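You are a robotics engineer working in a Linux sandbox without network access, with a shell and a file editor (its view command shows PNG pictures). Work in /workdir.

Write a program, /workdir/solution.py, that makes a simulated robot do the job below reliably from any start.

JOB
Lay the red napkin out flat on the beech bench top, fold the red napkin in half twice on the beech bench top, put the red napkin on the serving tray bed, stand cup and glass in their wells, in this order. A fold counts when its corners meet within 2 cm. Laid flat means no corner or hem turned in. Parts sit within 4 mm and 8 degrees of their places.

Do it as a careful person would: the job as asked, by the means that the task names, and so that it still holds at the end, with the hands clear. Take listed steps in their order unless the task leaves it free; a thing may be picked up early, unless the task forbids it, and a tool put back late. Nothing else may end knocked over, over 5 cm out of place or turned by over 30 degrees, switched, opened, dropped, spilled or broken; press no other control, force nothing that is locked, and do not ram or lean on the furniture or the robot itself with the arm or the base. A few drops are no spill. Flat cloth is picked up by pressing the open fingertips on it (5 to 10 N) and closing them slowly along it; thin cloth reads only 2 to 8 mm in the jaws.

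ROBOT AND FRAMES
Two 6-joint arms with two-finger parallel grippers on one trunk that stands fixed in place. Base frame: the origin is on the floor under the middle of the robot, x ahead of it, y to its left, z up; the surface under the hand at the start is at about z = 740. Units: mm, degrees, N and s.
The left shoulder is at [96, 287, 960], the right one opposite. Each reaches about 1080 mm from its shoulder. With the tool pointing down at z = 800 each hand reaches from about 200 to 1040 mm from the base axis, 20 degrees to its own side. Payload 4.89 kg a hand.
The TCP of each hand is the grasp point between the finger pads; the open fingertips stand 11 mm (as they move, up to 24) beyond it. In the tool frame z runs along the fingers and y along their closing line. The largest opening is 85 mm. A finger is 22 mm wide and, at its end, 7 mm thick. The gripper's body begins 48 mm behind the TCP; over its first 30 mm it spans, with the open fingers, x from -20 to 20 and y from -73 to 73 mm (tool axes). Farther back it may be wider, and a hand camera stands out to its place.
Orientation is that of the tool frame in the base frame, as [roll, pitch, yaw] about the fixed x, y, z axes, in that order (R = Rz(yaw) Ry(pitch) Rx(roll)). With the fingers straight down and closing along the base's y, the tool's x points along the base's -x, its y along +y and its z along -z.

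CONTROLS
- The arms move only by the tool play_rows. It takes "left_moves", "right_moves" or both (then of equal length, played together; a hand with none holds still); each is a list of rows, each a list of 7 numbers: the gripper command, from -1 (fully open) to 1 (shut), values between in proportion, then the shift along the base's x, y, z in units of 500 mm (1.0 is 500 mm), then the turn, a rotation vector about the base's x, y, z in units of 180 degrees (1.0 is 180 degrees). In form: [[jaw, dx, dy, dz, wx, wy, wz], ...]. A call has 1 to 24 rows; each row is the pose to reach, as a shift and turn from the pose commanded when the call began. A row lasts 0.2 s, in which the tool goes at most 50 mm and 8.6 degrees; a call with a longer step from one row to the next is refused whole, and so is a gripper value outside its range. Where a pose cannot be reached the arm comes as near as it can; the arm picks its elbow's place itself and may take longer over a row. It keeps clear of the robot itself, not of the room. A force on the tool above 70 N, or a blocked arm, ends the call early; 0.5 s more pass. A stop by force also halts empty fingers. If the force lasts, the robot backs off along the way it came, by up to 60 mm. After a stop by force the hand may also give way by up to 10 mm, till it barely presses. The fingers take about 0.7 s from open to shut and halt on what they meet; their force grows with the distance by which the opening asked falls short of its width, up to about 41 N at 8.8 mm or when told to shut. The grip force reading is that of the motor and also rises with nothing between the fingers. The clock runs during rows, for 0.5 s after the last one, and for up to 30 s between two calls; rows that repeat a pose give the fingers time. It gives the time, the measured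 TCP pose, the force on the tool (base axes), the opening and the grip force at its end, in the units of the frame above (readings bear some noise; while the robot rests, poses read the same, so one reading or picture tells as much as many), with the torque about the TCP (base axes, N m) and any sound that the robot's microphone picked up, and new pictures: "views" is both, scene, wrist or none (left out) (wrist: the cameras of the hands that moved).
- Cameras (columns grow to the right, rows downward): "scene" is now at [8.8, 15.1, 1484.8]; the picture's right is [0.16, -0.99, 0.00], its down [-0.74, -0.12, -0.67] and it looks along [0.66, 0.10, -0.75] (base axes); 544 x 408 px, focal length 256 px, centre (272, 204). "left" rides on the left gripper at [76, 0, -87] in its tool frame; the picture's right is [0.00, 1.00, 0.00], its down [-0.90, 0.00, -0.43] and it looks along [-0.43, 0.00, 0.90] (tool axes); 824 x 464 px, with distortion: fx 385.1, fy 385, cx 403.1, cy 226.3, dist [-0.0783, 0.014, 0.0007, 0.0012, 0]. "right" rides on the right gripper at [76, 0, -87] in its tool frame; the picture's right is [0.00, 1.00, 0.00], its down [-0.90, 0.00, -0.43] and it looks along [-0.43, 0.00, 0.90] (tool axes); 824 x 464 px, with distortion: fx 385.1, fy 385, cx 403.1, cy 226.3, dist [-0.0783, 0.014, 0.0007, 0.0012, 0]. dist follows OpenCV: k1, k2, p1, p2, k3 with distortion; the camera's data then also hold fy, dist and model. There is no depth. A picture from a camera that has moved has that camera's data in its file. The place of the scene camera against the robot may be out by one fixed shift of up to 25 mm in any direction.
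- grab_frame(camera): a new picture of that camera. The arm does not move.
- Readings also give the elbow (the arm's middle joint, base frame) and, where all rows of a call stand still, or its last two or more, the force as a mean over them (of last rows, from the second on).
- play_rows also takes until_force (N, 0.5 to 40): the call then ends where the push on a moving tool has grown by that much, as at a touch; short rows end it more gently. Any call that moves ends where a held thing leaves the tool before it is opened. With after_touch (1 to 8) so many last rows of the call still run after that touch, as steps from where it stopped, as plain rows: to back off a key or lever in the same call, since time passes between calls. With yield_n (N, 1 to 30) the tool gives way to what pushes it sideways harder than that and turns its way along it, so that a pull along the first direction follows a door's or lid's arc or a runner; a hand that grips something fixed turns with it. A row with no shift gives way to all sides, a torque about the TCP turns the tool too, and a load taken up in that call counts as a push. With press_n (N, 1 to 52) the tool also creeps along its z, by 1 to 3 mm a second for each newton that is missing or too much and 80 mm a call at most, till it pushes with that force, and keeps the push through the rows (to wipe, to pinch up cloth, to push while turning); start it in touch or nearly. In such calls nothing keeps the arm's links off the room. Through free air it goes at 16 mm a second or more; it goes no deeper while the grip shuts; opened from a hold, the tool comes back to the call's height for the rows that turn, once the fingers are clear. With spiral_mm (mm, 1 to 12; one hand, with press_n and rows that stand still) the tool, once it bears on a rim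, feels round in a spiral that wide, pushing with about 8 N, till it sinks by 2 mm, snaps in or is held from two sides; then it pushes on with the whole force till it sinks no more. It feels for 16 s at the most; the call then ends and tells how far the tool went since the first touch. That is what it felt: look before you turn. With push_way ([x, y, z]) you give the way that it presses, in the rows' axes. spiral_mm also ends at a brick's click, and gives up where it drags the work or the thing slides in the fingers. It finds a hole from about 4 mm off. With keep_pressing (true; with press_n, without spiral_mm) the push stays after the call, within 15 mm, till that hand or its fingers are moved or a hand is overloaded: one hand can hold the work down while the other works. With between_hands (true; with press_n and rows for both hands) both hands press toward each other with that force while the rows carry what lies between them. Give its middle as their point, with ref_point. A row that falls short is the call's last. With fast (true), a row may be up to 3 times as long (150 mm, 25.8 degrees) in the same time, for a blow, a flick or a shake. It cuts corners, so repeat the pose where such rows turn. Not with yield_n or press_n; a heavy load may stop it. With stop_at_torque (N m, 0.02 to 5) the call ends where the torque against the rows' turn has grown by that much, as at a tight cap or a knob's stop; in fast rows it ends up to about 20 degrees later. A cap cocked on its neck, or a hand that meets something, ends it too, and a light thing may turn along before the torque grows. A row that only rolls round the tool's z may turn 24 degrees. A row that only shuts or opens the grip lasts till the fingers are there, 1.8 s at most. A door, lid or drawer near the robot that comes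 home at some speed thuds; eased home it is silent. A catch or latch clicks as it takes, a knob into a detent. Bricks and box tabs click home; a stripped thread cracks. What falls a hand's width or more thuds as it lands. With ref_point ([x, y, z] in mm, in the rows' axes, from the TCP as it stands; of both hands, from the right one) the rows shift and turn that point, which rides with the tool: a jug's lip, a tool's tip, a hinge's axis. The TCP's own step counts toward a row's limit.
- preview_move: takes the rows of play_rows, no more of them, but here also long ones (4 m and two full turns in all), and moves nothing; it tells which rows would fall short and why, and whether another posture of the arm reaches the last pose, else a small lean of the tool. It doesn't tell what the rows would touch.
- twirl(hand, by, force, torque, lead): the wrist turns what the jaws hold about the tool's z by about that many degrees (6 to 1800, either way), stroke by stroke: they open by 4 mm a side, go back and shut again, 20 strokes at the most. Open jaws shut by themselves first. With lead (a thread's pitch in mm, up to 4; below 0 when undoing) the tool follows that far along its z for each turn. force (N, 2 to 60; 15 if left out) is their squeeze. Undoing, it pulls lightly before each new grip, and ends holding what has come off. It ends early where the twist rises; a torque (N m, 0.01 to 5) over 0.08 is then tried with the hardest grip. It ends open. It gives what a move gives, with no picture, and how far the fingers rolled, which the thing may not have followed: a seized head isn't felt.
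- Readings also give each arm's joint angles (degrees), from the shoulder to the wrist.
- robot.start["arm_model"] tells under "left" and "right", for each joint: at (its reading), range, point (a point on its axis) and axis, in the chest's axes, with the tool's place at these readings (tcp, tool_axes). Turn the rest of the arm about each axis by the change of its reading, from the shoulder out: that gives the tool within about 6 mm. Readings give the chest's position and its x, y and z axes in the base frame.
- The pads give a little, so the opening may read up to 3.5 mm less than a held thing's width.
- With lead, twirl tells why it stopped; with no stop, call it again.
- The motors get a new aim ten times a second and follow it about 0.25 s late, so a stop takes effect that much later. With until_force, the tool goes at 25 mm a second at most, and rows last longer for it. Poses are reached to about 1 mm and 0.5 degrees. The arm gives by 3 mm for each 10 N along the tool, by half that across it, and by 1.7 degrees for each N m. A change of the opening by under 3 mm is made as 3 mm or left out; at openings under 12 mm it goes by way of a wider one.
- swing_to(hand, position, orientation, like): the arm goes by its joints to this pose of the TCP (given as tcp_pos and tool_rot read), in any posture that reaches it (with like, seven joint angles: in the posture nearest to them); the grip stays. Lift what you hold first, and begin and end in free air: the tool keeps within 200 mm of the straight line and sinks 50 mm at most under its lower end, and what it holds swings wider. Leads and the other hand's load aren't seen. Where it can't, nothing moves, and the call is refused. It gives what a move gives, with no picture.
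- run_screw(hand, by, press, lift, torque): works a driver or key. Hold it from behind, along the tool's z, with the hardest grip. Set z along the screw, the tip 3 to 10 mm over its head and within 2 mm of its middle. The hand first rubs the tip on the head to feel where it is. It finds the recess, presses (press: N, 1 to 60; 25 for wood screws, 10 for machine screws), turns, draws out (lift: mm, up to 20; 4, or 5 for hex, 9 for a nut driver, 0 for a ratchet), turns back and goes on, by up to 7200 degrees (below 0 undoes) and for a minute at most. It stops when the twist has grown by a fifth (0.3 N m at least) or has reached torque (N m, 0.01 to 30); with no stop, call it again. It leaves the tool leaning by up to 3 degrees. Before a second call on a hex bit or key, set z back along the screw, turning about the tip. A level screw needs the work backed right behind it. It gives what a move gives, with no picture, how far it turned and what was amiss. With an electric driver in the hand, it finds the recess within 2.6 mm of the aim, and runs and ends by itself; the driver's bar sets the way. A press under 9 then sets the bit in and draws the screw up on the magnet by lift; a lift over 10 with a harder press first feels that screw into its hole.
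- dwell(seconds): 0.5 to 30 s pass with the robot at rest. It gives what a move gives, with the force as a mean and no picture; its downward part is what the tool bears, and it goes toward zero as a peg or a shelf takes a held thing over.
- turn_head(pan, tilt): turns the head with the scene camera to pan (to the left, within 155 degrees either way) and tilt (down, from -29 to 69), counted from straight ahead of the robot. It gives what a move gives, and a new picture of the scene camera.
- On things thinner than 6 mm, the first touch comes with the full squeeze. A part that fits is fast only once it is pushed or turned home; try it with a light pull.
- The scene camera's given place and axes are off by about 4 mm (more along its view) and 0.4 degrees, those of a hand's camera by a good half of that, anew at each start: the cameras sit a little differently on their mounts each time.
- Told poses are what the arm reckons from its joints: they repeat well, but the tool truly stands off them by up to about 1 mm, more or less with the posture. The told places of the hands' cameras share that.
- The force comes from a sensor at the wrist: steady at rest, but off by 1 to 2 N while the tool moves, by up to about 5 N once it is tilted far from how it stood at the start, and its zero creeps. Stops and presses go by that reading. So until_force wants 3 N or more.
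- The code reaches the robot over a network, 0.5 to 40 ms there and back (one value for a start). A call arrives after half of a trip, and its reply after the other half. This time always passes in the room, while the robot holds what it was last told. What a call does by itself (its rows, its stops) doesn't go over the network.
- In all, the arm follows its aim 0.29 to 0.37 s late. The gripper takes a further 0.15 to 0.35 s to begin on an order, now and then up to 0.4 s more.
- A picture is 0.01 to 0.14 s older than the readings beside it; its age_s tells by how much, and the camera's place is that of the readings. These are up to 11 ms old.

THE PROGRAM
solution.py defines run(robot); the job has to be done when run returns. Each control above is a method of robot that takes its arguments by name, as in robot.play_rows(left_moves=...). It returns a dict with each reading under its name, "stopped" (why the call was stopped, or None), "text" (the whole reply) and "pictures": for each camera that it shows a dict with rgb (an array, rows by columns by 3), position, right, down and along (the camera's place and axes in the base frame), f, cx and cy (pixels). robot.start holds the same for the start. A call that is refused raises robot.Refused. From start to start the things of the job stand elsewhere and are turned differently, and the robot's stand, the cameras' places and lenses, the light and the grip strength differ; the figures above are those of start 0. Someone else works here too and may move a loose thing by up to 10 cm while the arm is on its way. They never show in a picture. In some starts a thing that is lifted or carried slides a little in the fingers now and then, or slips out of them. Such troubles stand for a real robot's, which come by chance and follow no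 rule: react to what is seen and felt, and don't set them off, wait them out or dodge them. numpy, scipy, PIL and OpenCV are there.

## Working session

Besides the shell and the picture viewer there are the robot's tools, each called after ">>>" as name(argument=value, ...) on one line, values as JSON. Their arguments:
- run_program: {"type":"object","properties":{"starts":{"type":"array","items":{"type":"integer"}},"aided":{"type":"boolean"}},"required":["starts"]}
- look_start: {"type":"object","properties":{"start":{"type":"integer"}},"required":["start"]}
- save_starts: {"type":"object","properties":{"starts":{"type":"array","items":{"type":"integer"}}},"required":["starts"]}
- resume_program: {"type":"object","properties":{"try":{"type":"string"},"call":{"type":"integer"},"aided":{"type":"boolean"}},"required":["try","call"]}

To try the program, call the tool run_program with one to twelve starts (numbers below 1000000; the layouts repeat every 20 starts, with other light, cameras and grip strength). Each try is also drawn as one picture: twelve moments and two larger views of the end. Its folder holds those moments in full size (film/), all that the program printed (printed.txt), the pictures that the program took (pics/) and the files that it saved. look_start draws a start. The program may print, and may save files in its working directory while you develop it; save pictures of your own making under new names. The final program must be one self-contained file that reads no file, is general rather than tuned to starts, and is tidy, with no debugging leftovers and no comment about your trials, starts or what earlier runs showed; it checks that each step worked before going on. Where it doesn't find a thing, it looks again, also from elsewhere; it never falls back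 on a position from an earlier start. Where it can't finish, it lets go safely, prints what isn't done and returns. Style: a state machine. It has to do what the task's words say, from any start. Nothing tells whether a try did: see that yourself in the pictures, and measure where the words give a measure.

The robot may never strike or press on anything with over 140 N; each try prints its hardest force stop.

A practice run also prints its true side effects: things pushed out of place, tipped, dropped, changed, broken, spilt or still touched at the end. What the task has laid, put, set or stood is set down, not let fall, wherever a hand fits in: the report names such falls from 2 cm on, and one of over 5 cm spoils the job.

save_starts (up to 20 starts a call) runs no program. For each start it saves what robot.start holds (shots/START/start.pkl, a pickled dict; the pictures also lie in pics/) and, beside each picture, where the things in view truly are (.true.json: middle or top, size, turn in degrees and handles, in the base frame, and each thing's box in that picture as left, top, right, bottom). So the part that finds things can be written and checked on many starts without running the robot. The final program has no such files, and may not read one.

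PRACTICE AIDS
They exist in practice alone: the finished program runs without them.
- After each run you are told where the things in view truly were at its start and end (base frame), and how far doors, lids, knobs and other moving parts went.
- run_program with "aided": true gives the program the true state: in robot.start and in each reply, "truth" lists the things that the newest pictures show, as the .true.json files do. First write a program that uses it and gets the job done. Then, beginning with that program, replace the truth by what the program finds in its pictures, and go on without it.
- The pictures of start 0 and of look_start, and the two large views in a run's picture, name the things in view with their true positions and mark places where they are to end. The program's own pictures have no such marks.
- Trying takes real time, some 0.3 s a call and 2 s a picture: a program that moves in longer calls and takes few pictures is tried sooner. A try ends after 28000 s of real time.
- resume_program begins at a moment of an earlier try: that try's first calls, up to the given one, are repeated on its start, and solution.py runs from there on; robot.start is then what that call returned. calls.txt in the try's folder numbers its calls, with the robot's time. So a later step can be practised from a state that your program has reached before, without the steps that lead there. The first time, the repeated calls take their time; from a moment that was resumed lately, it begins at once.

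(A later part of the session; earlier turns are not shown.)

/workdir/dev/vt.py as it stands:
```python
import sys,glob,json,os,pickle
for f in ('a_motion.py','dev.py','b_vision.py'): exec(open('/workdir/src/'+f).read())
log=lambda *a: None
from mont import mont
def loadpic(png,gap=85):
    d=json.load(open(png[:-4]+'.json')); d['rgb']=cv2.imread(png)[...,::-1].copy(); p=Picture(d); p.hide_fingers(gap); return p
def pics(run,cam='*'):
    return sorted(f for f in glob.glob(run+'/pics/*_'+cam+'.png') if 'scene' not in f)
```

```bash
cd /workdir; cat src/e_job.py; cat src/dev.py
```

```text
# ------------------------------------------------------------------ the state machine

class Job(Worker):
    """Each state is a method that does one step and returns the next state."""
    MOST_SETBACKS, MOST_STEPS = 14, 90

    def __init__(self, robot):
        super().__init__(robot)
        self.calibrated = set()
        self.folds = self.relays = self.picks = self.pulls = 0
        self.napkin_served = False
        self.cloth = self.quad = self.holder = self.spine = self.closed_corner = None
        self.holds_corner = self.swept = False

    def run(self):
        state, setbacks = self.survey, 0
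        for _ in range(self.MOST_STEPS):
            log('==', state.__name__, self.hands.reading['time_s'])  #dev
            if state.__name__ == V.get('stop') or self.hands.reading['time_s'] > V.get('limit', 2000) or setbacks > V.get('setbacks', 99): break  #dev
            try:
                state = state()
            except Setback as setback:
                print(f"{state.__name__}: {setback}")
                log('SETBACK', setback)  #dev
                setbacks += 1
                state = self.recover if setbacks <= self.MOST_SETBACKS else None
            if state is None:
                break
        self.finish()

    def finish(self):
        try:
            self.let_go()
            self.hands.travel(Hands.REST)
        except Setback as setback:
            print(f"finish: {setback}")
        undone = [what for what, done in (
            ("fold the napkin twice", self.folds == 2), ("put the napkin on the tray", self.napkin_served),
            ("stand the cup in its well", self.cup.served), ("stand the glass in its well", self.glass.served))
            if not done]
        print("Not done: " + "; ".join(undone) if undone else "Done.")

    def recover(self):
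        if "napkin" in self.hands.holding.values() and self.folds < 2:
            self.folds = 0
        self.let_go()
        return self.survey

    def survey(self):
        """Looks over the whole bench with both hands and finds everything on it."""
        hands, pictures = self.hands, []
        for x, back in ((510, 25), (630, 0)):
            hands.travel({h: looking_down((x, y), 480, 0, back) for h, y in zip(HANDS, (450, -170))})
            pictures += [hands.picture(h) for h in HANDS]
        bench = self.layout.bench if self.layout else Bench(pictures)
        Arm.walls = bench.high
        self.layout = Layout(bench, Tray.find(pictures, bench), (self.cup, self.glass))
        self.cloth = Cloth(pictures, bench, bench.grid(3.0))
        self.napkin_xy = self.cloth.centre
        grid = bench.grid(1.5)
        points = grid.points()
        allowed = ((bench.depth(points) > 15) * (self.cloth.grid.sample(np.float32(self.cloth.mask), points) < 0.5)
                   * np.where(self.layout.tray.distance(points) < 0, 0.7, 1.0))
        for vessel in (self.cup, self.glass):
            if vessel.xy is None:
                vessel.xy = vessel.search(pictures, grid, allowed)
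                if vessel.xy is None:
                    raise Setback(f"the {vessel.name} was not found")
                vessel.floor = 0.0 if self.layout.tray.distance(vessel.xy) > 0 else 10.0
            allowed *= np.linalg.norm(points - vessel.xy, axis=-1) > 45
        log('layout', bench.low, bench.high, self.layout.tray.centre, self.layout.tray.yaw, self.cup.xy, self.glass.xy, self.napkin_xy, self.layout.workplace())  #dev
        return self.prepare

    def prepare(self):
        """Calibrates each hand's camera once, and then goes on with whatever is still to do."""
        glass = self.glass
        if "left" not in self.calibrated:
            try:
                self.locate_tray()
            except Setback:
                self.layout.tray = Tray(self.layout.tray.centre, self.layout.tray.yaw + 180)
                self.locate_tray()
            self.calibrate("left", self.layout.tray.at(glass.well), Tray.HEIGHT, glass.trace_well)
            self.calibrated.add("left")
        if "right" not in self.calibrated:
            near, glass.xy = glass.xy, None
            glass.xy = self.calibrate("right", near, glass.height, glass.trace)
            self.calibrated.add("right")
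        if self.napkin_served:
            return self.serve_vessel
        return self.clear_workplace

    def clear_workplace(self):
        """Stands the cup and the glass aside, where the left hand can fetch them later."""
        in_the_way = [v for v in self.layout.vessels if norm(v.xy - self.layout.workplace()) < 400]
        if not in_the_way:
            return (self.inspect, self.check_first_fold, self.check_second_fold)[self.folds]
        for vessel in sorted(in_the_way, key=lambda v: norm(v.xy - Arm.base_of("left")[:2])):
            self.locate(vessel)
            for hand in HANDS:
                way = self.parking_way(hand, vessel, self.cloth)
                if way is not None:
                    self.move_vessel(hand, vessel, way, 0.0)
                    return self.clear_workplace
        raise Setback("no way to stand the cup and the glass aside")

    # --- laying the napkin flat

    def inspect(self):
        """Decides from the napkin's outline how to get it flat."""
        self.folds = 0
        self.cloth = self.see_napkin()
        quad = self.quad = Quad(self.cloth)
        share = quad.area / NAPKIN ** 2
        log('quad share', round(share, 3), 'sides', quad.sides, 'diag', quad.diagonals, 'blunt', quad.bluntness, 'dents', quad.dents, 'corners', quad.corners.round().tolist())  #dev
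        truth(self.hands, 'inspected', fresh=False)  #dev
        spread = (share > 0.93 and quad.sides.min() > NAPKIN - 20 and quad.dents.max() < 18
                  and self.layout.room(quad.corners).min() > 0)
        if spread and quad.bluntness.max() > 5 and not self.swept:
            return self.smooth_corners
        if spread and quad.bluntness.max() < 7:
            self.relays = 0
            if self.pulls < 3 and (np.ptp(quad.diagonals) > 6 or quad.diagonals.min() < 1.4 * NAPKIN):
                return self.square_up
            return self.first_fold
        self.swept = False
        self.pulls = 0
        if share > 0.55 and self.relays < 4:
            return self.relay
        self.relays = 0
        return self.pick_tip

    def pick_tip(self):
        self.picks += 1
        tips = self.cloth.tips()[:4]
        start = (self.picks - 1) % len(tips)
        self.holder, self.holds_corner = "right" if self.cloth.centre[1] < 150 else "left", False
        self.pick_tip_of(self.holder, self.cloth, tips[start:] + tips[:start])
        return self.hang_from_one

    def hang_from_one(self):
        """Cloth that hangs from one point ends in a corner; a corner is held if that is a diagonal away."""
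        picker = other(self.holder)
        cloth = self.see_tail(self.lay_held(FROM_ONE_POINT, picker), FROM_ONE_POINT)
        held = self.hands.pose(self.holder)[:2]
        tip = cloth.outline[np.argmax(np.linalg.norm(cloth.outline - held, axis=1))]
        log('tail', tip, round(norm(tip - held)))  #dev
        if norm(tip - held) > (1.08 if self.holds_corner else 1.15) * NAPKIN:
            across = left_of(unit(held - tip))
            sides = sorted(cloth.beside(tip, 110), key=lambda xy: -abs((xy - tip) @ across))
            self.pick(picker, [(xy - 15 * cloth.outward(xy), cloth.outward(xy)) for xy in sides], 46)
            return self.hang_from_slant
        if norm(tip - held) < 0.85 * NAPKIN:
            self.release([self.holder])
        self.pick_tip_of(picker, cloth, [tip])
        if self.hands.holding[self.holder]:
            self.release([self.holder])
        self.holder, self.holds_corner = picker, True
        return self.hang_from_one

    def hang_from_slant(self):
        """Held at a corner and beside the opposite one, the cloth trails a corner that adjoins the held one."""
        picker = other(self.holder)
        plan = self.lay_held(FROM_A_SLANT, picker)
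        self.release([picker])
        cloth = self.see_tail(plan, FROM_A_SLANT)
        tip = cloth.outline[np.argmin(cloth.outline @ plan.forward)]
        log('tail', tip, round(norm(tip - self.hands.pose(self.holder)[:2])))  #dev
        self.pick_tip_of(picker, cloth, [tip])
        return self.hang_from_corners

    def hang_from_corners(self):
        self.lay_held(FROM_TWO_CORNERS, taut=NAPKIN - 30)
        self.release(HANDS, 46)
        return self.inspect

    def relay(self):
        """Takes the best hem by its ends, rather the one that trailed last, and lays the napkin down afresh, the same side up."""
        quad, inset, side = self.quad, 12.0, 16.0
        flaws = (quad.bluntness + np.roll(quad.bluntness, -1) + quad.dents / 2
                 + np.abs(quad.sides - NAPKIN) / 3)
        flaws -= [20 * left_of(quad.along(k)) @ self.laid_toward for k in range(4)]
        for k in np.argsort(flaws):
            along, inward = quad.along(k), left_of(quad.along(k))
            ends = [corner + way * (side + 1.4 * blunt) * along for corner, blunt, way in zip(
                (quad.corner(k), quad.corner(k + 1)), np.roll(np.maximum(quad.bluntness - 4, 0), -k), (1, -1))]
            shares = [(end - quad.corner(k)) @ along / quad.sides[k] for end in ends]
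            points = [quad.on_side(k, share) + inset * inward for share in shares]
            grips, plan = self.plan_pair(FROM_A_HEM, [points], [0, 180], bearing(-inward))
            if plan:
                log('relay side', k, flaws, plan.centre, bearing(plan.forward))  #dev
                self.pinch(grips, 40, expected=self.cloth)
                self.relays += 1
                self.lay(plan, taut=norm(points[0] - points[1]) + NAPKIN + 2 - quad.sides[k])
                self.release(HANDS, 40)
                return self.inspect
        return self.pick_tip

    def smooth_corners(self):
        self.swept = True
        for corner in self.quad.corners[self.quad.bluntness > 5]:
            self.sweep(corner, unit(corner - self.quad.centre))
        return self.inspect

    def square_up(self):
        """Presses on the ends of the shorter diagonal and draws them apart."""
        self.pulls += 1
        hands, k = self.hands, int(np.argmin(self.quad.diagonals))
        a, b = self.quad.corner(k), self.quad.corner(k + 2)
        pull = np.clip(1.425 * NAPKIN - self.quad.diagonals[k], 5, 25)
        for grips in pairs_of_grips(a - 28 * unit(a - b), b + 28 * unit(a - b)):
            hover = {h: at_height(p, HOVER) for h, p in grips.items()}
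            if hands.route(hover) is not None:
                hands.travel(hover, gap=0.0)
                self.confirm("right", self.cloth)
                hands.move({h: [at_height(p, 4)] for h, p in grips.items()}, step=25.0)
                hands.grip(HANDS, [0] * 5, press_n=4)
                outward = unit(grips["left"][:2] - grips["right"][:2]) * pull / 2
                hands.move({h: [shifted(p, SIDE[h] * outward)] for h, p in hands.poses().items()}, step=2.0, press_n=4)
                hands.move({h: [at_height(p, HOVER)] for h, p in hands.poses().items()})
                break
        return self.inspect

    # --- folding

    def first_fold(self):
        """Lifts the napkin by the ends of a middle line, so that it hangs doubled, and lays it down."""
        quad, ends = self.quad, []
        for k in sorted((0, 1), key=lambda k: abs(quad.along(k)[0])):
            a, b = quad.on_side(k), quad.on_side(k + 2)
            ends.append((a + 14 * unit(b - a), b + 14 * unit(a - b)))

        def allows_second(centre, forward, _):
            return len(pairs_of_grips(centre + 70 * forward, centre - 47 * forward)) > 0

        grips, plan = self.plan_pair(FIRST_FOLD, ends, [90], check=allows_second)
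        if plan is None:
            return self.relay
        self.pinch(grips, 44, 9.0, expected=self.cloth)
        self.lay(plan, taut=V.get('taut1'), pause=1.5)
        self.release(HANDS, 30)
        self.folds, self.spine = 1, plan.forward
        return self.check_first_fold

    def check_first_fold(self):
        self.cloth = self.see_napkin(height=380.0, cell=1.0)
        quad = self.quad = Quad(self.cloth)
        log('fold1 sides', quad.sides, 'blunt', quad.bluntness, 'dents', quad.dents, 'corners', quad.corners.round().tolist())  #dev
        truth(self.hands, 'FOLD1', fresh=False)  #dev
        return self.second_fold

    def second_fold(self):
        """Does the same across the doubled napkin, with a wide pinch that takes both layers."""
        quad = self.quad
        k = int(np.argmin([left_of(quad.along(k)) @ self.spine for k in range(4)]))
        spine, hems = quad.on_side(k), quad.on_side(k + 2)
        ends = [(spine + 18 * unit(hems - spine), hems + 40 * unit(spine - hems))]
        grips, plan = self.plan_pair(SECOND_FOLD, ends, [0, 180])
        if plan is None:
            raise Setback("no room for the second fold")
        self.pinch(grips, 76, 10.0, expected=self.cloth)
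        self.lay(plan, pause=1.5)
        self.release(HANDS, 30)
        turn = wrap(bearing(plan.forward) - bearing(quad.along(k)), 180)
        self.folds, self.closed_corner = 2, plan.forward + turned(self.spine, turn)
        return self.check_second_fold

    def check_second_fold(self):
        self.cloth = self.see_napkin(height=320.0, cell=1.0)
        quad = self.quad = Quad(self.cloth)
        log('fold2 sides', quad.sides, 'blunt', quad.bluntness, 'dents', quad.dents, 'corners', quad.corners.round().tolist())  #dev
        truth(self.hands, 'FOLD2', fresh=False)  #dev
        return self.serve_napkin

    # --- serving

    def serve_napkin(self):
        """Draws the folded napkin onto the tray's bed by its closed corner."""
        hands, quad = self.hands, self.quad
        self.locate_tray()
        k = int(np.argmax(quad.corners @ self.closed_corner))
        facing = unit(quad.corner(k) - quad.centre)
        spot = quad.tips[k] - 22 * facing
        for (fingers, turns), side in itertools.product(tow_ways(self.layout, spot, quad.centre), (90, -90)):
            grip = grip_at("left", spot, bearing(facing) + side)
            if grip is None:
                continue
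            way = [within_reach("left", pose(xy, 32, grip[3] + turn)) for xy, turn in zip(fingers, turns)]
            way = way[:-2] + [at_height(way[-2], 26), at_height(way[-1], 16)]
            if Hands.is_free({"left": grip, "right": Hands.REST["right"]}, {"left": way}):
                break
        else:
            raise Setback("no way onto the tray")
        hands.travel({"left": at_height(grip, Hands.TRAVEL_HEIGHT), "right": Hands.REST["right"]})
        self.pinch({"left": grip}, 56, expected=self.cloth)
        hands.move({"left": way}, step=25.0)
        self.check_cloth_held()
        self.release(["left"], 56)
        self.napkin_xy, self.closed_corner = self.layout.tray.at(Tray.BED), heading(bearing(facing) + turns[-1])
        return self.check_served

    def check_served(self):
        self.cloth = self.see_napkin(height=320.0, cell=1.0)
        quad = self.quad = Quad(self.cloth)
        tray = self.layout.tray
        log('served off', quad.centre - tray.at(Tray.BED), 'turn', wrap(bearing(quad.along(0)) - tray.yaw, 90))  #dev
        truth(self.hands, 'SERVED', fresh=False)  #dev
        self.napkin_served = True
        return self.serve_vessel

    def serve_vessel(self):
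        """Stands the cup, and then the glass, in its well."""
        vessel = next((v for v in (self.cup, self.glass) if not v.served), None)
        if vessel is None:
            return None
        if vessel.floor == 0:
            self.locate_tray()
        well = self.layout.tray.at(vessel.well)
        self.locate(vessel, ["left"])
        way = self.carry_way("left", vessel, well, self.cloth)
        if way is None:
            raise Setback(f"no way to carry the {vessel.name}")
        self.move_vessel("left", vessel, way, Tray.FLOOR)
        self.locate(vessel, ["left"])
        log('vessel off', vessel.xy - well)  #dev
        vessel.served = norm(vessel.xy - well) < 3
        return self.serve_vessel


def run(robot):
    V.update(variant())  #dev
    Job(robot).run()
import os, json, time
V={}
def log(*a):
    with open('log.txt','a') as f, np.printoptions(precision=1,suppress=True,linewidth=200): print(*a,file=f)
def variant():
    d='/workdir/dev/q'
    for f in sorted(os.listdir(d)):
        if f.endswith('.todo'):
            try: os.rename(f'{d}/{f}',f'{d}/{f}.done')
            except OSError: continue
            v=json.load(open(f'{d}/{f}.done')); log('variant',v); return v
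    return {}
def thing(H,name='red napkin'):
    tr=H.reading.get('truth')
    if tr is None: return None
    if isinstance(tr,dict): tr=tr['things']
    for t in tr:
        if t['name']==name: return t
def show(H,tag):
    L=H.reading
    log(tag,'t',L['time_s'],*[f"| {h[0]} {H.pose(h).round(1).tolist()} F{L[h+'_force']} gap {L[h+'_finger_gap']} ff {L[h+'_finger_force']}" for h in HANDS])
def truth(H,tag,fresh=True):
    if 'truth' not in H.reading: return
    if fresh: H.call('grab_frame',camera='scene')
    n=thing(H)
    if not n: log('T',tag,None); return
    oc=np.array(n['own_corners']); D=cdist(oc,oc)
    log('T',tag,'t',H.reading['time_s'],oc.astype(int).tolist(),'open',n['lies_open'],'top',n['top_z'],'pairs',np.sort(D[np.triu_indices(4,1)])[[0,1,5]].round(1))
    return oc
```

```bash
cd /workdir; cat src/b_vision.py
```

```text
# ------------------------------------------------------------------ pictures and maps

# Mixtures of the logarithms of red, green and blue; all but the first ignore the light's strength.
GREY, TAN, WARM, ORANGE, RED = np.float32([[0.3, 0.4, 0.3], [1, -1, 0], [1, 0, -1], [0, 1, -1], [1, -2, 1]])


class Grid:
    """A level raster over the bench; rows run along x and columns along y."""

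    def __init__(self, low, high, cell):
        self.low, self.cell = np.asarray(low, float), cell
        self.shape = tuple(np.ceil((np.asarray(high) - self.low) / cell).astype(int))

    @classmethod
    def around(cls, xy, half, cell):
        return cls(np.asarray(xy[:2]) - half, np.asarray(xy[:2]) + half, cell)

    def xy(self, index):
        return self.low + np.asarray(index, float) * self.cell

    def points(self):
        return self.xy(np.moveaxis(np.indices(self.shape), 0, -1))

    def sample(self, image, xy, outside=0.0):
        index = np.moveaxis((np.asarray(xy) - self.low) / self.cell, -1, 0)
        return ndimage.map_coordinates(image, index.reshape(2, -1), np.float32, order=1,
                                       cval=outside).reshape(index.shape[1:])

    def blur(self, image, mm):
        return cv2.GaussianBlur(image.astype(np.float32), (0, 0), mm / self.cell)

    def spread(self, image, mask, mm):
        """The local mean of the image over the mask, carried on to where the mask is not."""
        shrink = max(1.0, mm / self.cell / 3)
        small = [cv2.resize(np.float32(part), None, fx=1 / shrink, fy=1 / shrink, interpolation=cv2.INTER_AREA)
                 for part in (image * mask, mask)]
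        total, share = [ndimage.gaussian_filter(part, mm / self.cell / shrink) + 1e-3 * part.mean()
                        for part in small]
        return cv2.resize(total / (share + 1e-12), self.shape[::-1])

    def peak(self, image):
        return self.xy(np.unravel_index(np.argmax(image), self.shape))

    def morph(self, mask, operation, mm):
        size = 2 * max(1, round(mm / self.cell)) + 1
        disc = cv2.getStructuringElement(cv2.MORPH_ELLIPSE, (size, size))
        return cv2.morphologyEx(mask.astype(np.uint8), operation, disc) > 0

    def depth(self, mask, border=True):
        """How far each cell of the mask lies from what is not in it."""
        padded = np.pad(mask, 1, constant_values=not border).astype(np.uint8)
        return cv2.distanceTransform(padded, cv2.DIST_L2, 5)[1:-1, 1:-1] * self.cell

    def outline(self, mask):
        contours = cv2.findContours(mask.astype(np.uint8), cv2.RETR_EXTERNAL, cv2.CHAIN_APPROX_NONE)[0]
        return self.xy(max(contours, key=cv2.contourArea)[:, 0, ::-1])

    def area(self, mask):
        return float(mask.sum() * self.cell ** 2)


class Picture:
    """A hand camera's picture, with the parts that show the robot itself marked as hidden."""

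    def __init__(self, data, mounting=np.zeros(4)):
        self.rgb = np.asarray(data["rgb"], np.float32)
        self.axes = np.array([data["right"], data["down"], data["along"]], float)
        self.origin = data["position"] + mounting[:2] @ self.axes[:2]
        self.axes = cv2.Rodrigues(np.array([mounting[3], -mounting[2], 0.0]))[0] @ self.axes
        self.focus = np.array([data["f"], data.get("fy", data["f"])])
        self.centre = np.array([data["cx"], data["cy"]], float)
        self.lens = data.get("dist", [0.0] * 5)
        self.clear = np.ones(self.rgb.shape[:2], np.uint8)

    def project(self, points):
        seen = (points - self.origin) @ self.axes.T
        x, y = np.moveaxis(np.clip(seen[..., :2] / np.maximum(seen[..., 2:], 1.0), -1.6, 1.6), -1, 0)
        k1, k2, p1, p2, k3 = self.lens
        r2 = x * x + y * y
        gain = 1 + r2 * (k1 + r2 * (k2 + r2 * k3))
        bent = np.stack([x * gain + 2 * p1 * x * y + p2 * (r2 + 2 * x * x),
                         y * gain + p1 * (r2 + 2 * y * y) + 2 * p2 * x * y], -1)
        return bent * self.focus + self.centre

    def hide_fingers(self, gap):
        height, width = self.clear.shape
        inner, top = 1.75 * gap - 14, 258 + 0.2 * gap
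        for side in (-1, 1):
            shape = [(inner, top), (inner + 65, top), (inner + 140, top + 75), (inner + 340, height),
                     (inner, height)]
            cv2.fillPoly(self.clear, [np.int32([(self.centre[0] + side * u, v) for u, v in shape])], 0)

    def hide_arm(self, arm):
        for centre, radius in zip(*arm.spheres()):
            distance = (centre - self.origin) @ self.axes[2]
            if distance > 0.6 * norm(centre - self.origin):
                size = self.focus[0] * (radius + 12) * norm(centre - self.origin) / distance ** 2
                cv2.circle(self.clear, tuple(self.project(centre).astype(int).tolist()), int(size), 0, -1)

    def on_plane(self, xy, height):
        """The colours at these points of a level plane, and a weight that is 0 where they are unseen."""
        points = np.dstack([xy, np.full(xy.shape[:2], BENCH_Z + height)])
        pixels = self.project(points).astype(np.float32)
        colours = cv2.remap(self.rgb, pixels, None, cv2.INTER_LINEAR, borderMode=cv2.BORDER_REPLICATE)
        room = cv2.distanceTransform(np.pad(self.clear, 1), cv2.DIST_L2, 3)[1:-1, 1:-1]
        room = np.clip(cv2.remap(room, pixels, None, cv2.INTER_LINEAR) - 2, 0, 30) / 30
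        return colours, room * (300 / np.linalg.norm(points - self.origin, axis=-1)) ** 3


class Map:
    """Pictures laid onto one level plane, as logarithms of their colours."""

    def __init__(self, pictures, grid, height):
        views = [picture.on_plane(grid.points(), height) for picture in pictures]
        self.views = [(np.log(colours + 6), weight ** 3) for colours, weight in views if weight.any()]
        self.total = sum((weight for _, weight in self.views), np.zeros(grid.shape))
        self.grid, self.seen = grid, self.total > 0

    def blend(self, feature):
        """A feature, worked out for each picture alone and averaged in favour of the nearest."""
        parts = (feature(logs, weight > 0) * weight for logs, weight in self.views)
        return sum(parts, np.zeros(self.grid.shape)) / np.where(self.seen, self.total, 1.0)

    def mix(self, amounts):
        return self.blend(lambda logs, seen: logs @ amounts)

    def contrast(self, mm):
        """Brightness against that of the surroundings."""
        return self.blend(lambda logs, seen: logs @ GREY - self.grid.spread(logs @ GREY, seen, mm))

    def dark_lines(self):
        size = 2 * round(4 / self.grid.cell) + 1
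        return self.blend(lambda logs, seen: ndimage.black_tophat(logs @ GREY, size))


# ------------------------------------------------------------------ bench, tray, cup and glass

class Bench:
    """The bench top: the rectangle ahead of the robot over which the tan colour lasts."""

    def __init__(self, pictures):
        grid = Grid((160, -760), (1320, 1100), 4.0)
        view = Map(pictures, grid, 0.0)
        xs, ys = grid.points()[:, 0, 0], grid.points()[0, :, 1]
        tan = view.mix(TAN) * (view.mix(RED) < 0.25)

        def ends(places, band, inside):
            middle = np.searchsorted(places, inside)
            for way in (-1, 1):
                part = band[middle::way]
                drop = np.argmax(np.r_[np.median(part[:-5] - part[5:], axis=1) > 0.07, True])
                yield places[middle] + way * grid.cell * (drop + 3.5)

        near, far = ends(xs, (tan + 0.25 * view.mix(GREY))[:, (ys > -280) & (ys < 680)], 740)
        right, left = ends(ys, tan[(xs > near + 20) & (xs < near + 600)].T, 100)
        self.low, self.high = np.array([near, right]), np.array([far, left])
        if np.any(self.high - self.low < (500, 900)):
            raise Setback("the bench top was not made out")

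    def depth(self, xy):
        return np.minimum(xy - self.low, self.high - xy).min(-1)

    def grid(self, cell):
        return Grid(self.low, self.high, cell)


class Tray:
    """The serving tray; its first axis points from the bed to the wells."""
    HALF, HEIGHT, FLOOR, BED = np.array([165.0, 125.0]), 14.0, 6.0, (-42.0, 0.0)
    LABELS = ((84.0, 58.0), (84.0, -58.0))

    def __init__(self, centre, yaw):
        self.centre, self.yaw = np.array(centre, float), yaw
        self.axes = np.array([heading(yaw), heading(yaw + 90)])

    def at(self, local):
        return self.centre + np.asarray(local) @ self.axes

    def distance(self, xy):
        beyond = np.abs((xy - self.centre) @ self.axes.T) - self.HALF
        return np.linalg.norm(np.maximum(beyond, 0), axis=-1) + np.minimum(beyond.max(-1), 0)

    @classmethod
    def find(cls, pictures, bench):
        """Fits a rectangle that is darker inside along all its border, with lettering at one end."""
        grid = bench.grid(4.0)
        view = Map(pictures, grid, cls.HEIGHT)
        slopes = np.float32([view.blend(lambda logs, seen: np.gradient(logs @ GREY, axis=k)) for k in (0, 1)])
        slopes /= np.hypot(np.hypot(*slopes), 0.1)
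        lettering = grid.blur(np.clip(view.contrast(5), 0, 0.4), 8)
        stencil, guesses = Grid.around((0, 0), 222, 4.0).points() + 2, []
        for yaw in range(0, 180, 2):
            distance = cls((0, 0), yaw).distance(stencil)
            border = np.exp(-(distance / 5) ** 2)
            score = sum(cv2.filter2D(slope, -1, np.float32(normal * border / border.sum() / grid.cell),
                                     borderType=cv2.BORDER_CONSTANT)
                        for slope, normal in zip(slopes, np.gradient(distance)))
            for tray in (cls(grid.peak(score), yaw), cls(grid.peak(score), yaw + 180)):
                guesses.append((score.max() + 2 * grid.sample(lettering, tray.at(cls.LABELS)).min(), tray))
        score, tray = max(guesses, key=lambda guess: guess[0])
        log('  tray score', round(score, 2), max(g[0] for g in guesses if abs(wrap(g[1].yaw - tray.yaw)) > 20).round(2))  #dev
        if score < 0.3:
            raise Setback("the tray was not found")
        return tray


def trace_circle(grid, image, radius, near, within, gain=None, strict=True):
    """The centre of the circle along which the image, or the given function of its outward slope,
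    is greatest; None if too little of it is round."""
    rays = heading(np.arange(0, 360, 5.0)).T
    radii = radius + np.arange(-4, 4.1, 0.25)

    def response(centres, radii):
        points = centres[..., None, None, :] + rays[:, None] * radii[:, None]
        if gain is None:
            return grid.sample(image, points)
        outward = rays[:, None] * 0.75
        return gain(grid.sample(image, points + outward) - grid.sample(image, points - outward))

    centres = Grid.around(near, within, 1.0).points().reshape(-1, 2)
    scores = np.sqrt(np.maximum(response(centres, np.array([radius])), 0)).mean((1, 2))
    centre = centres[np.argmax(scores)]
    found = radii[np.argmax(response(centre, radii), axis=1)]
    terms = np.c_[rays, np.ones(len(rays))]
    fit = optimize.least_squares(lambda q: terms @ q - found, [0, 0, radius], loss="cauchy", f_scale=0.4)
    log('  circle', radius, fit.x.round(2), 'round', np.mean(np.abs(fit.fun) < 0.9).round(2))  #dev
    if np.mean(np.abs(fit.fun) < 0.9) > (0.55 if strict else 0.35) and abs(fit.x[2] - radius) < (2 if strict else 4):
        return centre + fit.x[:2]
    return None


class Vessel:
    """The cup or the glass: its rim, its well in the tray and where it was seen last."""

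    def __init__(self, name, radius, height, well, well_radius):
        self.name, self.radius, self.height = name, radius, height
        self.well, self.well_radius = well, well_radius
        self.xy, self.handle, self.floor, self.served = None, None, 0.0, False

    def trace_well(self, picture, near):
        grid = Grid.around(near, 65, 0.5)
        grey = grid.blur(Map([picture], grid, Tray.HEIGHT).mix(GREY), 0.5)
        return trace_circle(grid, grey, self.well_radius, near, 28, lambda slope: slope)


class Cup(Vessel):
    def __init__(self):
        super().__init__("cup", 28.0, 55.0, (119.0, 58.0), 19.2)

    def search(self, pictures, grid, allowed):
        orange = grid.blur(np.minimum(Map(pictures, grid, 0.8 * self.height).mix(ORANGE), 1.0), 16)
        orange = (orange - np.median(orange)) * allowed
        return grid.peak(orange) if orange.max() > 0.15 else None

    def trace(self, picture, near, strict=True):
        grid = Grid.around(near, 80, 0.5)
        view = Map([picture], grid, self.floor + self.height)
        tints = [grid.blur(view.mix(amounts), 0.5) for amounts in (TAN, ORANGE)]
        orange = np.minimum(np.hypot(*[tint - np.median(tint[view.seen]) for tint in tints]), 0.35)
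        centre = trace_circle(grid, orange, self.radius, near, 27, lambda slope: -slope, strict)
        if strict and centre is not None:
            angles = np.arange(0, 360, 3.0)
            spokes = centre + heading(angles).T[:, None] * np.arange(32, 44)[:, None]
            self.handle = angles[np.argmax(grid.sample(orange, spokes).mean(1))]
        return centre


class Glass(Vessel):
    def __init__(self):
        super().__init__("glass", 24.3, 76.0, (119.0, -58.0), 23.5)

    def search(self, pictures, grid, allowed):
        """A dark ring that is dark in each of its eighths."""
        lines = grid.blur(np.minimum(Map(pictures, grid, self.height).dark_lines(), 0.5), 1.5)
        stencil = Grid.around((0, 0), 20.5 * grid.cell, grid.cell).points() + grid.cell / 2
        ring = np.abs(np.linalg.norm(stencil, axis=-1) - self.radius) < 1.5
        eighth = np.floor(np.arctan2(stencil[..., 1], stencil[..., 0]) * 4 / np.pi) % 8
        arcs = [np.float32(ring & (eighth == k)) for k in range(8)]
        score = np.sort([cv2.filter2D(lines, -1, arc / arc.sum()) for arc in arcs], axis=0)[1] * allowed
        log('  glass score', score.max().round(3), (score * (np.linalg.norm(grid.points() - grid.peak(score), axis=-1) > 60)).max().round(3))  #dev
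        return grid.peak(score) if score.max() > 0.07 else None

    def trace(self, picture, near, strict=True):
        grid = Grid.around(near, 65, 0.5)
        lines = grid.blur(Map([picture], grid, self.floor + self.height).dark_lines(), 0.7)
        return trace_circle(grid, lines, self.radius, near, 27, strict=strict)


# ------------------------------------------------------------------ the napkin

class Cloth:
    """The napkin's outline: what is red, with the white stripes that adjoin it."""

    def __init__(self, pictures, bench, grid, height=2.0):
        self.grid = grid
        view = Map(pictures, grid, height)
        self.on_bench = bench.depth(grid.points()) > 3
        self.seen = view.seen & self.on_bench
        self.red = view.mix(RED) > 0.45
        mask = grid.morph(view.blend(self.likeness) > 0.5, cv2.MORPH_CLOSE, 2) & self.seen
        mask = grid.morph(ndimage.binary_fill_holes(mask), cv2.MORPH_OPEN, 1)
        labels, count = ndimage.label(mask)
        reds = ndimage.sum(self.red, labels, range(1, count + 1))
        if not count or reds.max() * grid.cell ** 2 < 1500:
            raise Setback("the napkin is not in view")
        self.mask = labels == 1 + np.argmax(reds)
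        self.area, self.outline = grid.area(self.mask), grid.outline(self.mask)
        self.centre = grid.points()[self.mask].mean(0)

    def likeness(self, logs, seen):
        """0 on the ground and 1 on the cloth."""
        grid, seen = self.grid, seen & self.on_bench
        red = grid.morph((logs @ RED > 0.45) & seen, cv2.MORPH_OPEN, 3)
        if not red.any():
            return np.zeros(grid.shape)
        away = grid.depth(~red, border=False)
        ground = seen & (away > 18)
        ground &= ~grid.morph(logs @ ORANGE > np.median(logs[ground] @ ORANGE) + 0.25, cv2.MORPH_DILATE, 5)
        base = grid.spread(logs @ RED, ground, 25)
        reddish = (logs @ RED - base) / np.maximum(grid.spread(logs @ RED, red, 15) - base, 0.5)
        pale = (grid.spread(logs @ WARM, ground, 25) - logs @ WARM) / 0.36
        bright = (logs[..., 2] - grid.spread(logs[..., 2], red, 15)) / 0.8
        on_dark = grid.spread(logs[..., 1], ground, 25) < grid.spread(logs[..., 1], red, 15) + 0.35
        white = np.where(on_dark, bright - 0.15, np.minimum(pale, bright))
        return (np.clip(1.25 * reddish - 0.125, 0, 1) + np.clip(1.25 * white - 0.125, 0, 1)) * (away < 20)

    def unseen_edge(self):
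        """The points of the outline beyond which the napkin may go on out of view."""
        blind = self.grid.morph(self.on_bench & ~self.seen, cv2.MORPH_DILATE, 5)
        return self.outline[self.grid.sample(np.float32(blind), self.outline, outside=1.0) > 0.5]

    def share_near(self, xy, radius):
        return self.grid.sample(self.grid.blur(self.mask, radius / 2), xy)

    def outward(self, xy, radius=40.0):
        """The direction in which the cloth ends at this point of its outline."""
        points = self.grid.points()[self.mask]
        return unit(xy - points[np.linalg.norm(points - xy, axis=1) < radius].mean(0))

    def tips(self):
        """The outline's points, sharpest first."""
        tips = []
        for point in self.outline[np.argsort(self.share_near(self.outline, 30))]:
            if all(norm(point - tip) > 50 for tip in tips):
                tips.append(point)
        return tips

    def beside(self, tip, distance):
        """The two points of the outline that lie this far to either side of a tip."""
        ring = np.roll(self.outline, -np.argmin(np.linalg.norm(self.outline - tip, axis=1)), axis=0)
        far = np.flatnonzero(np.linalg.norm(ring - tip, axis=1) > distance)
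        return [ring[far[0]], ring[far[-1]]] if len(far) else []

    def has_moved_in(self, picture):
        """Whether this picture's red matches the napkin's clearly better some way off than in place."""
        view = Map([picture], self.grid, 2.0)
        seen = view.seen & self.on_bench
        now = np.float32(np.where(view.mix(RED) > 0.45, 1, -1) * seen)
        reach = int(110 / self.grid.cell)
        before = np.pad(np.float32(np.where(self.red & self.mask, 1, -1)), reach, constant_values=-1)
        agreement = cv2.matchTemplate(before, now, cv2.TM_CCORR) * self.grid.cell ** 2 / 2
        near = int(6 / self.grid.cell)
        in_place = agreement[reach - near:reach + near + 1, reach - near:reach + near + 1].max()
        log('  gain', round(agreement.max() - in_place), 'wrong', round(self.grid.area(seen) / 2 - in_place))  #dev
        return agreement.max() - in_place > 1500


class Quad:
    """An outline taken as four sides; side k runs anticlockwise from corner k to the next."""

    def __init__(self, cloth):
        outline = cloth.outline
        if cv2.contourArea(np.float32(outline), oriented=True) < 0:
            outline = outline[::-1]
        yaw = cv2.minAreaRect(np.float32(outline))[2]
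        ends = [np.argmax(outline @ heading(yaw + 45 + 90 * k)) for k in range(4)]
        self.tips = outline[ends]
        self.edges = [outline[(a + np.arange((b - a) % len(outline) + 1)) % len(outline)]
                      for a, b in zip(ends, np.roll(ends, -1))]
        self.corners = np.array([self.meeting(k) for k in range(4)])
        self.bluntness = cdist(self.corners, outline).min(1)
        self.sides = np.linalg.norm(np.roll(self.corners, -1, 0) - self.corners, axis=1)
        self.diagonals = np.linalg.norm(self.corners[:2] - self.corners[2:], axis=1)
        middles = [edge[len(edge) // 7:len(edge) - len(edge) // 7] for edge in self.edges]
        self.dents = np.array([((edge - self.corners[k]) @ left_of(self.along(k))).max()
                               for k, edge in enumerate(middles)])
        self.area, self.centre = cloth.area, self.corners.mean(0)

    def meeting(self, k):
        """Where the sides would meet if they ran on straight to this corner."""
        normals, offsets = [], []
        for edge in (self.edges[k - 1], self.edges[k]):
            distance = np.linalg.norm(edge - self.tips[k], axis=1)
            points = edge[(distance > 12) & (distance < 70)]
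            if len(points) < 10:
                return self.tips[k]
            line = cv2.fitLine(np.float32(points), cv2.DIST_FAIR, 0, 0.01, 0.01).ravel()
            normals.append(left_of(line[:2]))
            offsets.append(normals[-1] @ line[2:])
        return np.linalg.solve(normals, offsets) if abs(np.linalg.det(normals)) > 0.4 else self.tips[k]

    def corner(self, k):
        return self.corners[k % 4]

    def along(self, k):
        return unit(self.corner(k + 1) - self.corner(k))

    def on_side(self, k, share=0.5):
        """The outline's point across from this share of the way along a side."""
        aim = self.corner(k) + share * (self.corner(k + 1) - self.corner(k))
        edge, inward = self.edges[k % 4] - aim, left_of(self.along(k))
        near = np.argsort(np.abs(edge @ self.along(k)))[:15]
        return aim + inward * np.median(edge[near] @ inward)
```

```bash
cd /workdir; cat dev/t7.py; cat dev/t4.py | head -60; cat dev/sm.py; cat dev/sn.py; cat dev/q.py
```

```text
from t5 import *
for s in range(20):
    J,th=mk(s); H=J.hands; L=J.layout; L.vessels=(J.cup,J.glass); out=[s]
    c=th['orange demitasse cup']; J.cup.handle=c['yaw']+180; J.cup.xy=np.array(c['centre'][:2])-9*heading(c['yaw']+180); J.glass.xy=np.array(th['small water glass']['centre'][:2],float)
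    n=np.array(th['red napkin']['centre'][:2]); cl=Cloth.__new__(Cloth); cl.grid=L.bench.grid(3.); cl.mask=np.linalg.norm((cl.grid.points()-n)/[150,125],axis=-1)<1; cl.outline=cl.grid.outline(cl.mask); J.cloth=cl; cl.centre=n
    J.locate=lambda v,h=None: J.view(v.xy,250.)
    def mv(hand,v,way,floor):
        g=J.vessel_grips(hand,v); assert any(H.route({hand:shifted(p,up=55)}) is not None for p in g)
        out.append(f'{hand[0]}:{v.name}{v.xy.astype(int).tolist()}>{way[-1].astype(int).tolist()}'); v.xy=way[-1]
    J.move_vessel=mv
    try:
        for k in range(7):
            if J.clear_workplace()!=J.clear_workplace: break
        W=L.workplace(); cl.centre=L.tray.at(Tray.BED)
        for a in (135,45,225,315):
            spot=W+102*heading(a); r='-'
            for i,((fingers,turns),side) in enumerate(itertools.product(tow_ways(L,spot,W),(90,-90))):
                grip=grip_at('left',spot,a+side)
                if grip is None: continue
                way=[within_reach('left',pose(xy,32,grip[3]+t)) for xy,t in zip(fingers,turns)]
                if Hands.is_free({'left':grip,'right':Hands.REST['right']},{'left':way}): r=f'{np.linalg.norm(np.diff(fingers,axis=0),axis=1).sum():.0f}/{turns[-1]:.0f}'; break
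            out.append(r)
        out.append('|')
        cl.mask=np.abs((cl.grid.points()-L.tray.at(Tray.BED))@L.tray.axes.T).max(-1)<92
        for v in L.vessels:
            w=J.carry_way('left',v,L.tray.at(v.well),cl); out.append('NOWAY' if w is None else round(np.linalg.norm(np.diff(w,axis=0),axis=1).sum())); v.xy=L.tray.at(v.well)
    except Setback as e: out+=['SETBACK',e]
    print(*out,flush=True)
from vt import *
import vt,time
exec(open('/workdir/src/c_plan.py').read())
def layout_of(s):
    th={}
    for g in glob.glob(f'/workdir/shots/{s}/pics/*.true.json'):
        t=json.load(open(g)); t=t['things'] if isinstance(t,dict) else t
        for x in t: th[x['name']]=x
    b=Bench.__new__(Bench); bt=np.array(th['beech bench top']['top'][:2]); b.low=bt-[395,595]; b.high=bt+[395,595]
    return Layout(b,Tray(th['serving tray']['centre'][:2],th['serving tray']['yaw']+90),[]),th
def desc(pl):
    if pl is None: return 'NONE'
    return f"c{pl.centre.astype(int).tolist()} d{bearing(pl.forward):.0f} lean{max(norm(p[4:]) for w in pl.laying.values() for p in w):.0f}"
def fw(g): a=bearing(g['left'][:2]-g['right'][:2]); return [a+90,a-90]
if __name__=='__main__':
  for s in range(20):
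    t0=time.time(); L,th=layout_of(s); W=L.workplace(); out=[s,W.astype(int)]
    def best(a,b,lay,pref,forwards=None,check=None):
        for g in pairs_of_grips(a,b):
            pl=lay.plan(L,g,g,forwards or fw(g),pref,check)
            if pl: return pl,g
        return None,None
    pl,g=best(W+[-163,159],W+[-163,-159],FROM_A_HEM,[180,0],[180]); out+=['| hem near',desc(pl)]
    pl,g=best(W+[163,159],W+[163,-159],FROM_A_HEM,[180,0],[0]); out+=['far',desc(pl)]
    def f2pts(c,d): return c+d*70,c-d*47
    chk=lambda c,d,e: len(pairs_of_grips(*f2pts(c,d)))>0
    pl,g=best(W+[161,0],W-[161,0],FIRST_FOLD,[90],None,chk); out+=['| f1',desc(pl)]
    if pl:
        c,d=pl.centre,pl.forward
        p2,g=best(*f2pts(c,d),SECOND_FOLD,[0,180]); out+=['| f2',desc(p2), round(clearance(*g.values())) if g else None]
    print(*out,round(time.time()-t0,1),flush=True)
import sys,glob,re
# compact summary of logs: sm.py run [starts]
run=sys.argv[1]
for d in sorted(glob.glob(f'/workdir/runs/{run}_start*'),key=lambda d:int(d.split('start')[1])):
    s=d.split('start')[1]
    if len(sys.argv)>2 and s not in sys.argv[2:]: continue
    out=[]
    for l in open(d+'/log.txt'):
        w=l.split()
        if l.startswith('== '):
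            n={'pick_tip':'TIP','hang_from_slant':'SL','hang_from_corners':'CO','relay':'RE','square_up':'SQ','first_fold':'F1','second_fold':'F2','serve_napkin':'TOW','serve_vessel':'V','smooth_corners':'SW','unfold':'UNF'}.get(w[1])
            if n: out.append(n)
            t=w[2]
        elif l.startswith('tail'): out.append('t'+w[-1])
        elif l.startswith('pinched'):
            g=re.findall(r'gap ([\d.-]+)',l); out.append('('+'/'.join(x for x in g if float(x)<20)+')')
        elif l.startswith('quad share'):
            f=lambda k:[float(x) for x in re.search(k+r' \[(.*?)\]',l).group(1).split()]
            out.append(f"[{float(w[2]):.2f}"+(f" s{min(f('sides')):.0f} b{max(f('blunt')):.0f} d{max(f('dents')):.0f} x{max(f('diag'))-min(f('diag')):.0f}]" if float(w[2])>0.85 else ']'))
        elif l.startswith('T FOLD') or l.startswith('T SERVED'): out.append('<'+w[1][-1]+' '+' '.join(l.split('pairs')[1].strip(' []\n').split()[:3 if w[1]!='FOLD1' else 2])+'>')
        elif l.startswith('SETBACK'): out.append('!'+''.join(w[-2:])[:14] if 'stopped' not in l else '!slip' if 'held thing' in l else '!FORCE')
        elif l.startswith('vessel off') or l.startswith('served off'): out.append(' '.join(w[2:]))
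    print(s,'T'+t+':',*out)
# sn.py run tag start:index ... -> top-down views of what the program saw at logged moments
from vt import *
import re
def timed(d):
    ts=[float(l.split()[1]) for l in open(d+'/calls.txt') if 'grab_frame' in l]
    fs=sorted(glob.glob(d+'/pics/*.png'))[3:]
    return list(zip(ts,fs))
def colour(P,g,z=2.):
    m=Map(P,g,z)
    return np.ascontiguousarray(np.dstack([np.exp(m.mix(np.float32(v)))-6 for v in np.eye(3)[::-1]]).clip(0,255).astype(np.uint8))
def moments(d,tag):
    out=[];t0=0
    for l in open(d+'/log.txt'):
        if l.startswith('== '): t0=float(l.split()[2])
        if l.startswith('T '+tag): out.append((t0,float(l.split()[3]),np.array(eval(l[l.index('[['):l.index(']]')+2]))))
    return out
if __name__=='__main__':
    run,tag=sys.argv[1:3]; ims=[]; half=float(os.environ.get('HALF',240)); px=int(os.environ.get('PX',380))
    for a in sys.argv[3:]:
        s,idx=a.split(':'); d=f'/workdir/runs/{run}_start{s}'; M=moments(d,tag)
        for i in (range(len(M)) if idx=='*' else map(int,idx.split(','))):
            t0,t1,oc=M[i]
            P=[loadpic(f) for t,f in timed(d) if t0<t<=t1+0.05 and 'scene' not in f]
            c=(oc[:,:2].min(0)+oc[:,:2].max(0))/2
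            if tag=='FOLD1' or tag=='FOLD2' or tag=='SERVED':
                g=Grid.around(c,330,3.); m=Map(P,g,2.); r=g.morph((m.mix(RED)>0.45)&m.seen,cv2.MORPH_CLOSE,8); lab,n=ndimage.label(r); k=1+np.argmax(ndimage.sum(r,lab,range(1,n+1))); c=g.points()[lab==k].mean(0)
            g=Grid.around(c,half,2*half/px); im=colour(P,g)
            for q in oc: cv2.circle(im,tuple(((q[:2]-g.low)/g.cell)[::-1].astype(int).tolist()),3,(255,0,0),-1)
            im=np.ascontiguousarray(im[::-1,::-1][:px,:px]); cv2.putText(im,f'{s}:{i}',(3,15),0,0.55,(0,255,0),2); ims.append(im)
    n=int(os.environ.get('COLS',4))
    while len(ims)%n: ims.append(ims[0]*0)
    cv2.imwrite('m.png',np.vstack([np.hstack(ims[i:i+n]) for i in range(0,len(ims),n)]))
import os,json,shutil
def queue(vs):
    shutil.rmtree('/workdir/dev/q',ignore_errors=True); os.makedirs('/workdir/dev/q'); os.chmod('/workdir/dev/q',0o777)
    for i,v in enumerate(vs): json.dump(v,open(f'/workdir/dev/q/{i:03d}.todo','w'))
```

```bash
cd /workdir/dev; cat t5.py | head -50; timeout 500 python3 t7.py
```

```text
# kinematic mock: tests planning of the rough lays, views and parking in all layouts
from t4 import *
for f in ('d_skills.py','e_job.py'): exec(open('/workdir/src/'+f).read())
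import vt
truth=show=lambda *a,**k: None
LOG=[]
def log(*a): LOG.append(a)
class Mock:
    class Refused(Exception): pass
    def __init__(s):
        s.state={'time_s':0.}
        for h,p in (('left',[653.4,440.3,1040.]),('right',[551.3,-101.3,1076.9])):
            s.state.update({h+'_tcp_pos':np.array(p),h+'_tool_rot':[180.,0,180.],h+'_finger_gap':85.,h+'_force':[0,0,0]})
        s.start=dict(s.state)
    def play_rows(s,**k):
        for h in HANDS:
            if h+'_moves' in k:
                r=np.array(k[h+'_moves']); n=len(r)
                st=np.linalg.norm(np.diff(np.vstack([np.zeros(3),r[:,1:4]]),axis=0),axis=1).max()*500
                if st>50: raise s.Refused(f'step {st}')
                r=r[-1]
                s.state[h+'_tcp_pos']=s.state[h+'_tcp_pos']+r[1:4]*500
                R=Rotation.from_rotvec(r[4:]*np.pi)*Rotation.from_euler('xyz',s.state[h+'_tool_rot'],degrees=True)
                s.state[h+'_tool_rot']=R.as_euler('xyz',degrees=True); s.state[h+'_finger_gap']=max(2.,(1-r[0])*42.5)
        s.state['time_s']+=0.2*n+0.5
        return dict(s.state,stopped=None)
    def dwell(s,seconds): return dict(s.state,stopped=None)
Job.pick_edge=lambda s,h,c,pts,i: s.pick(h,[(pts[0]-i*c.o,left_of(c.o) if i==18 else c.o)],40)
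class FakeCloth:
    def __init__(s,o): s.o=o
    def outward(s,p): return s.o
def mk(s):
    L,th=layout_of(s); J=Job(Mock()); J.layout=L; Arm.walls=L.bench.high; J.hands.picture=lambda h:(h,J.hands.pose(h)); J.confirm=lambda *a:None
    return J,th
if __name__=='__main__':
  for s in map(int,sys.argv[1:]):
    t0=time.time(); J,th=mk(s); out=[s]; H=J.hands
    try:
        tip=np.array(th['red napkin']['own_corners'][0][:2]); J.holder='right'
        J.pick_edge('right',FakeCloth(heading(120)),[tip],18)
        for k in range(2):
            pk=other(J.holder); pl=J.lay_held(FROM_ONE_POINT,pk); out+=['|',desc(pl),LOG[-1][-1]]
            aim=pl.centre-(FROM_ONE_POINT.half-70)*pl.forward; h,p=J.view(aim,430.); out+=['v',round(norm(p[4:]))]
            tail=pl.centre-(FROM_ONE_POINT.half-20)*pl.forward
            if k==0 or s%2:
                J.pick_edge(pk,FakeCloth(-pl.forward),[tail],18); J.release([J.holder]); J.holder=pk
            if k==1 and s%2:
                pk=other(J.holder); pl=J.lay_held(FROM_ONE_POINT,pk); tail=pl.centre-(FROM_ONE_POINT.half-20)*pl.forward
        sd=left_of(pl.forward); 
        J.pick_edge(pk,FakeCloth(sd),[tail+100*pl.forward+45*sd],12)
0 l:cup[545, -111]>[785, 695] l:glass[605, -230]>[545, 665] 527/-54 508/36 906/-234 992/216 | 360 455
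1 l:cup[431, -229]>[405, 535] l:glass[412, -319]>[615, 565] 446/-63 520/27 - 901/207 | 156 155
2 l:cup[562, -134]>[855, 485] l:glass[570, -237]>[825, 635] - - - - | 155 373
3 l:cup[466, -148]>[445, 465] l:glass[535, -236]>[595, 585] 493/-54 432/36 - 878/216 | 126 138
4 l:cup[558, -46]>[855, 395] l:glass[626, -195]>[495, 695] 689/-107 732/-17 846/-197 - | 188 375
5 l:cup[484, -78]>[445, 465] l:glass[536, -266]>[445, 615] 550/-96 597/84 - 787/174 | 421 441
6 l:cup[497, -227]>[475, 485] r:glass[579, -336]>[505, -235] l:glass[505, -235]>[745, 545] 501/-99 479/-9 719/-189 678/171 | 197 237
7 l:cup[479, -46]>[845, 515] l:glass[496, -167]>[815, 665] 697/-69 763/21 914/-159 - | 200 449
8 l:cup[436, -255]>[375, 255] r:glass[407, -362]>[405, -285] l:glass[405, -285]>[465, 405] 501/-34 445/56 - - | 119 147
9 l:cup[477, -174]>[845, 415] l:glass[481, -285]>[845, 565] - - - - | 426 390
10 r:cup[671, -220]>[605, -145] l:cup[605, -145]>[725, 485] r:glass[581, -387]>[545, -205] l:glass[545, -205]>[575, 425] 502/-101 491/79 - - | 131 510
11 l:cup[338, -204]>[405, 485] r:glass[443, -357]>[405, -295] l:glass[405, -295]>[555, 545] 524/-102 439/78 - 676/168 | 279 249
12 l:cup[472, -260]>[445, 345] r:glass[538, -422]>[475, -255] l:glass[475, -255]>[535, 495] 678/-47 509/43 - 676/133 | 313 273
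13 l:cup[424, -145]>[395, 565] l:glass[453, -289]>[815, 595] 547/-36 500/54 - 975/234 | 400 423
14 l:cup[398, -259]>[425, 465] r:glass[532, -431]>[425, -285] l:glass[425, -285]>[605, 495] 523/-27 449/63 - 661/153 | 201 149
15 l:cup[489, -219]>[845, 475] l:glass[484, -314]>[755, 595] 497/-27 479/63 - 948/243 | 182 465
16 l:cup[593, -150]>[495, 585] l:glass[557, -263]>[645, 645] 529/-54 481/36 943/-234 916/216 | 353 344
17 l:cup[551, -108]>[825, 645] r:glass[628, -297]>[555, -195] l:glass[555, -195]>[495, 375] 545/-69 511/21 - 892/201 | 418 376
18 l:cup[393, -226]>[845, 305] r:glass[504, -379]>[395, -295] l:glass[395, -295]>[785, 455] 477/-18 478/72 - 961/252 | 156 502
19 l:cup[547, -100]>[555, 645] l:glass[574, -212]>[495, 495] 560/-90 545/0 813/-180 903/180 | 166 448
```

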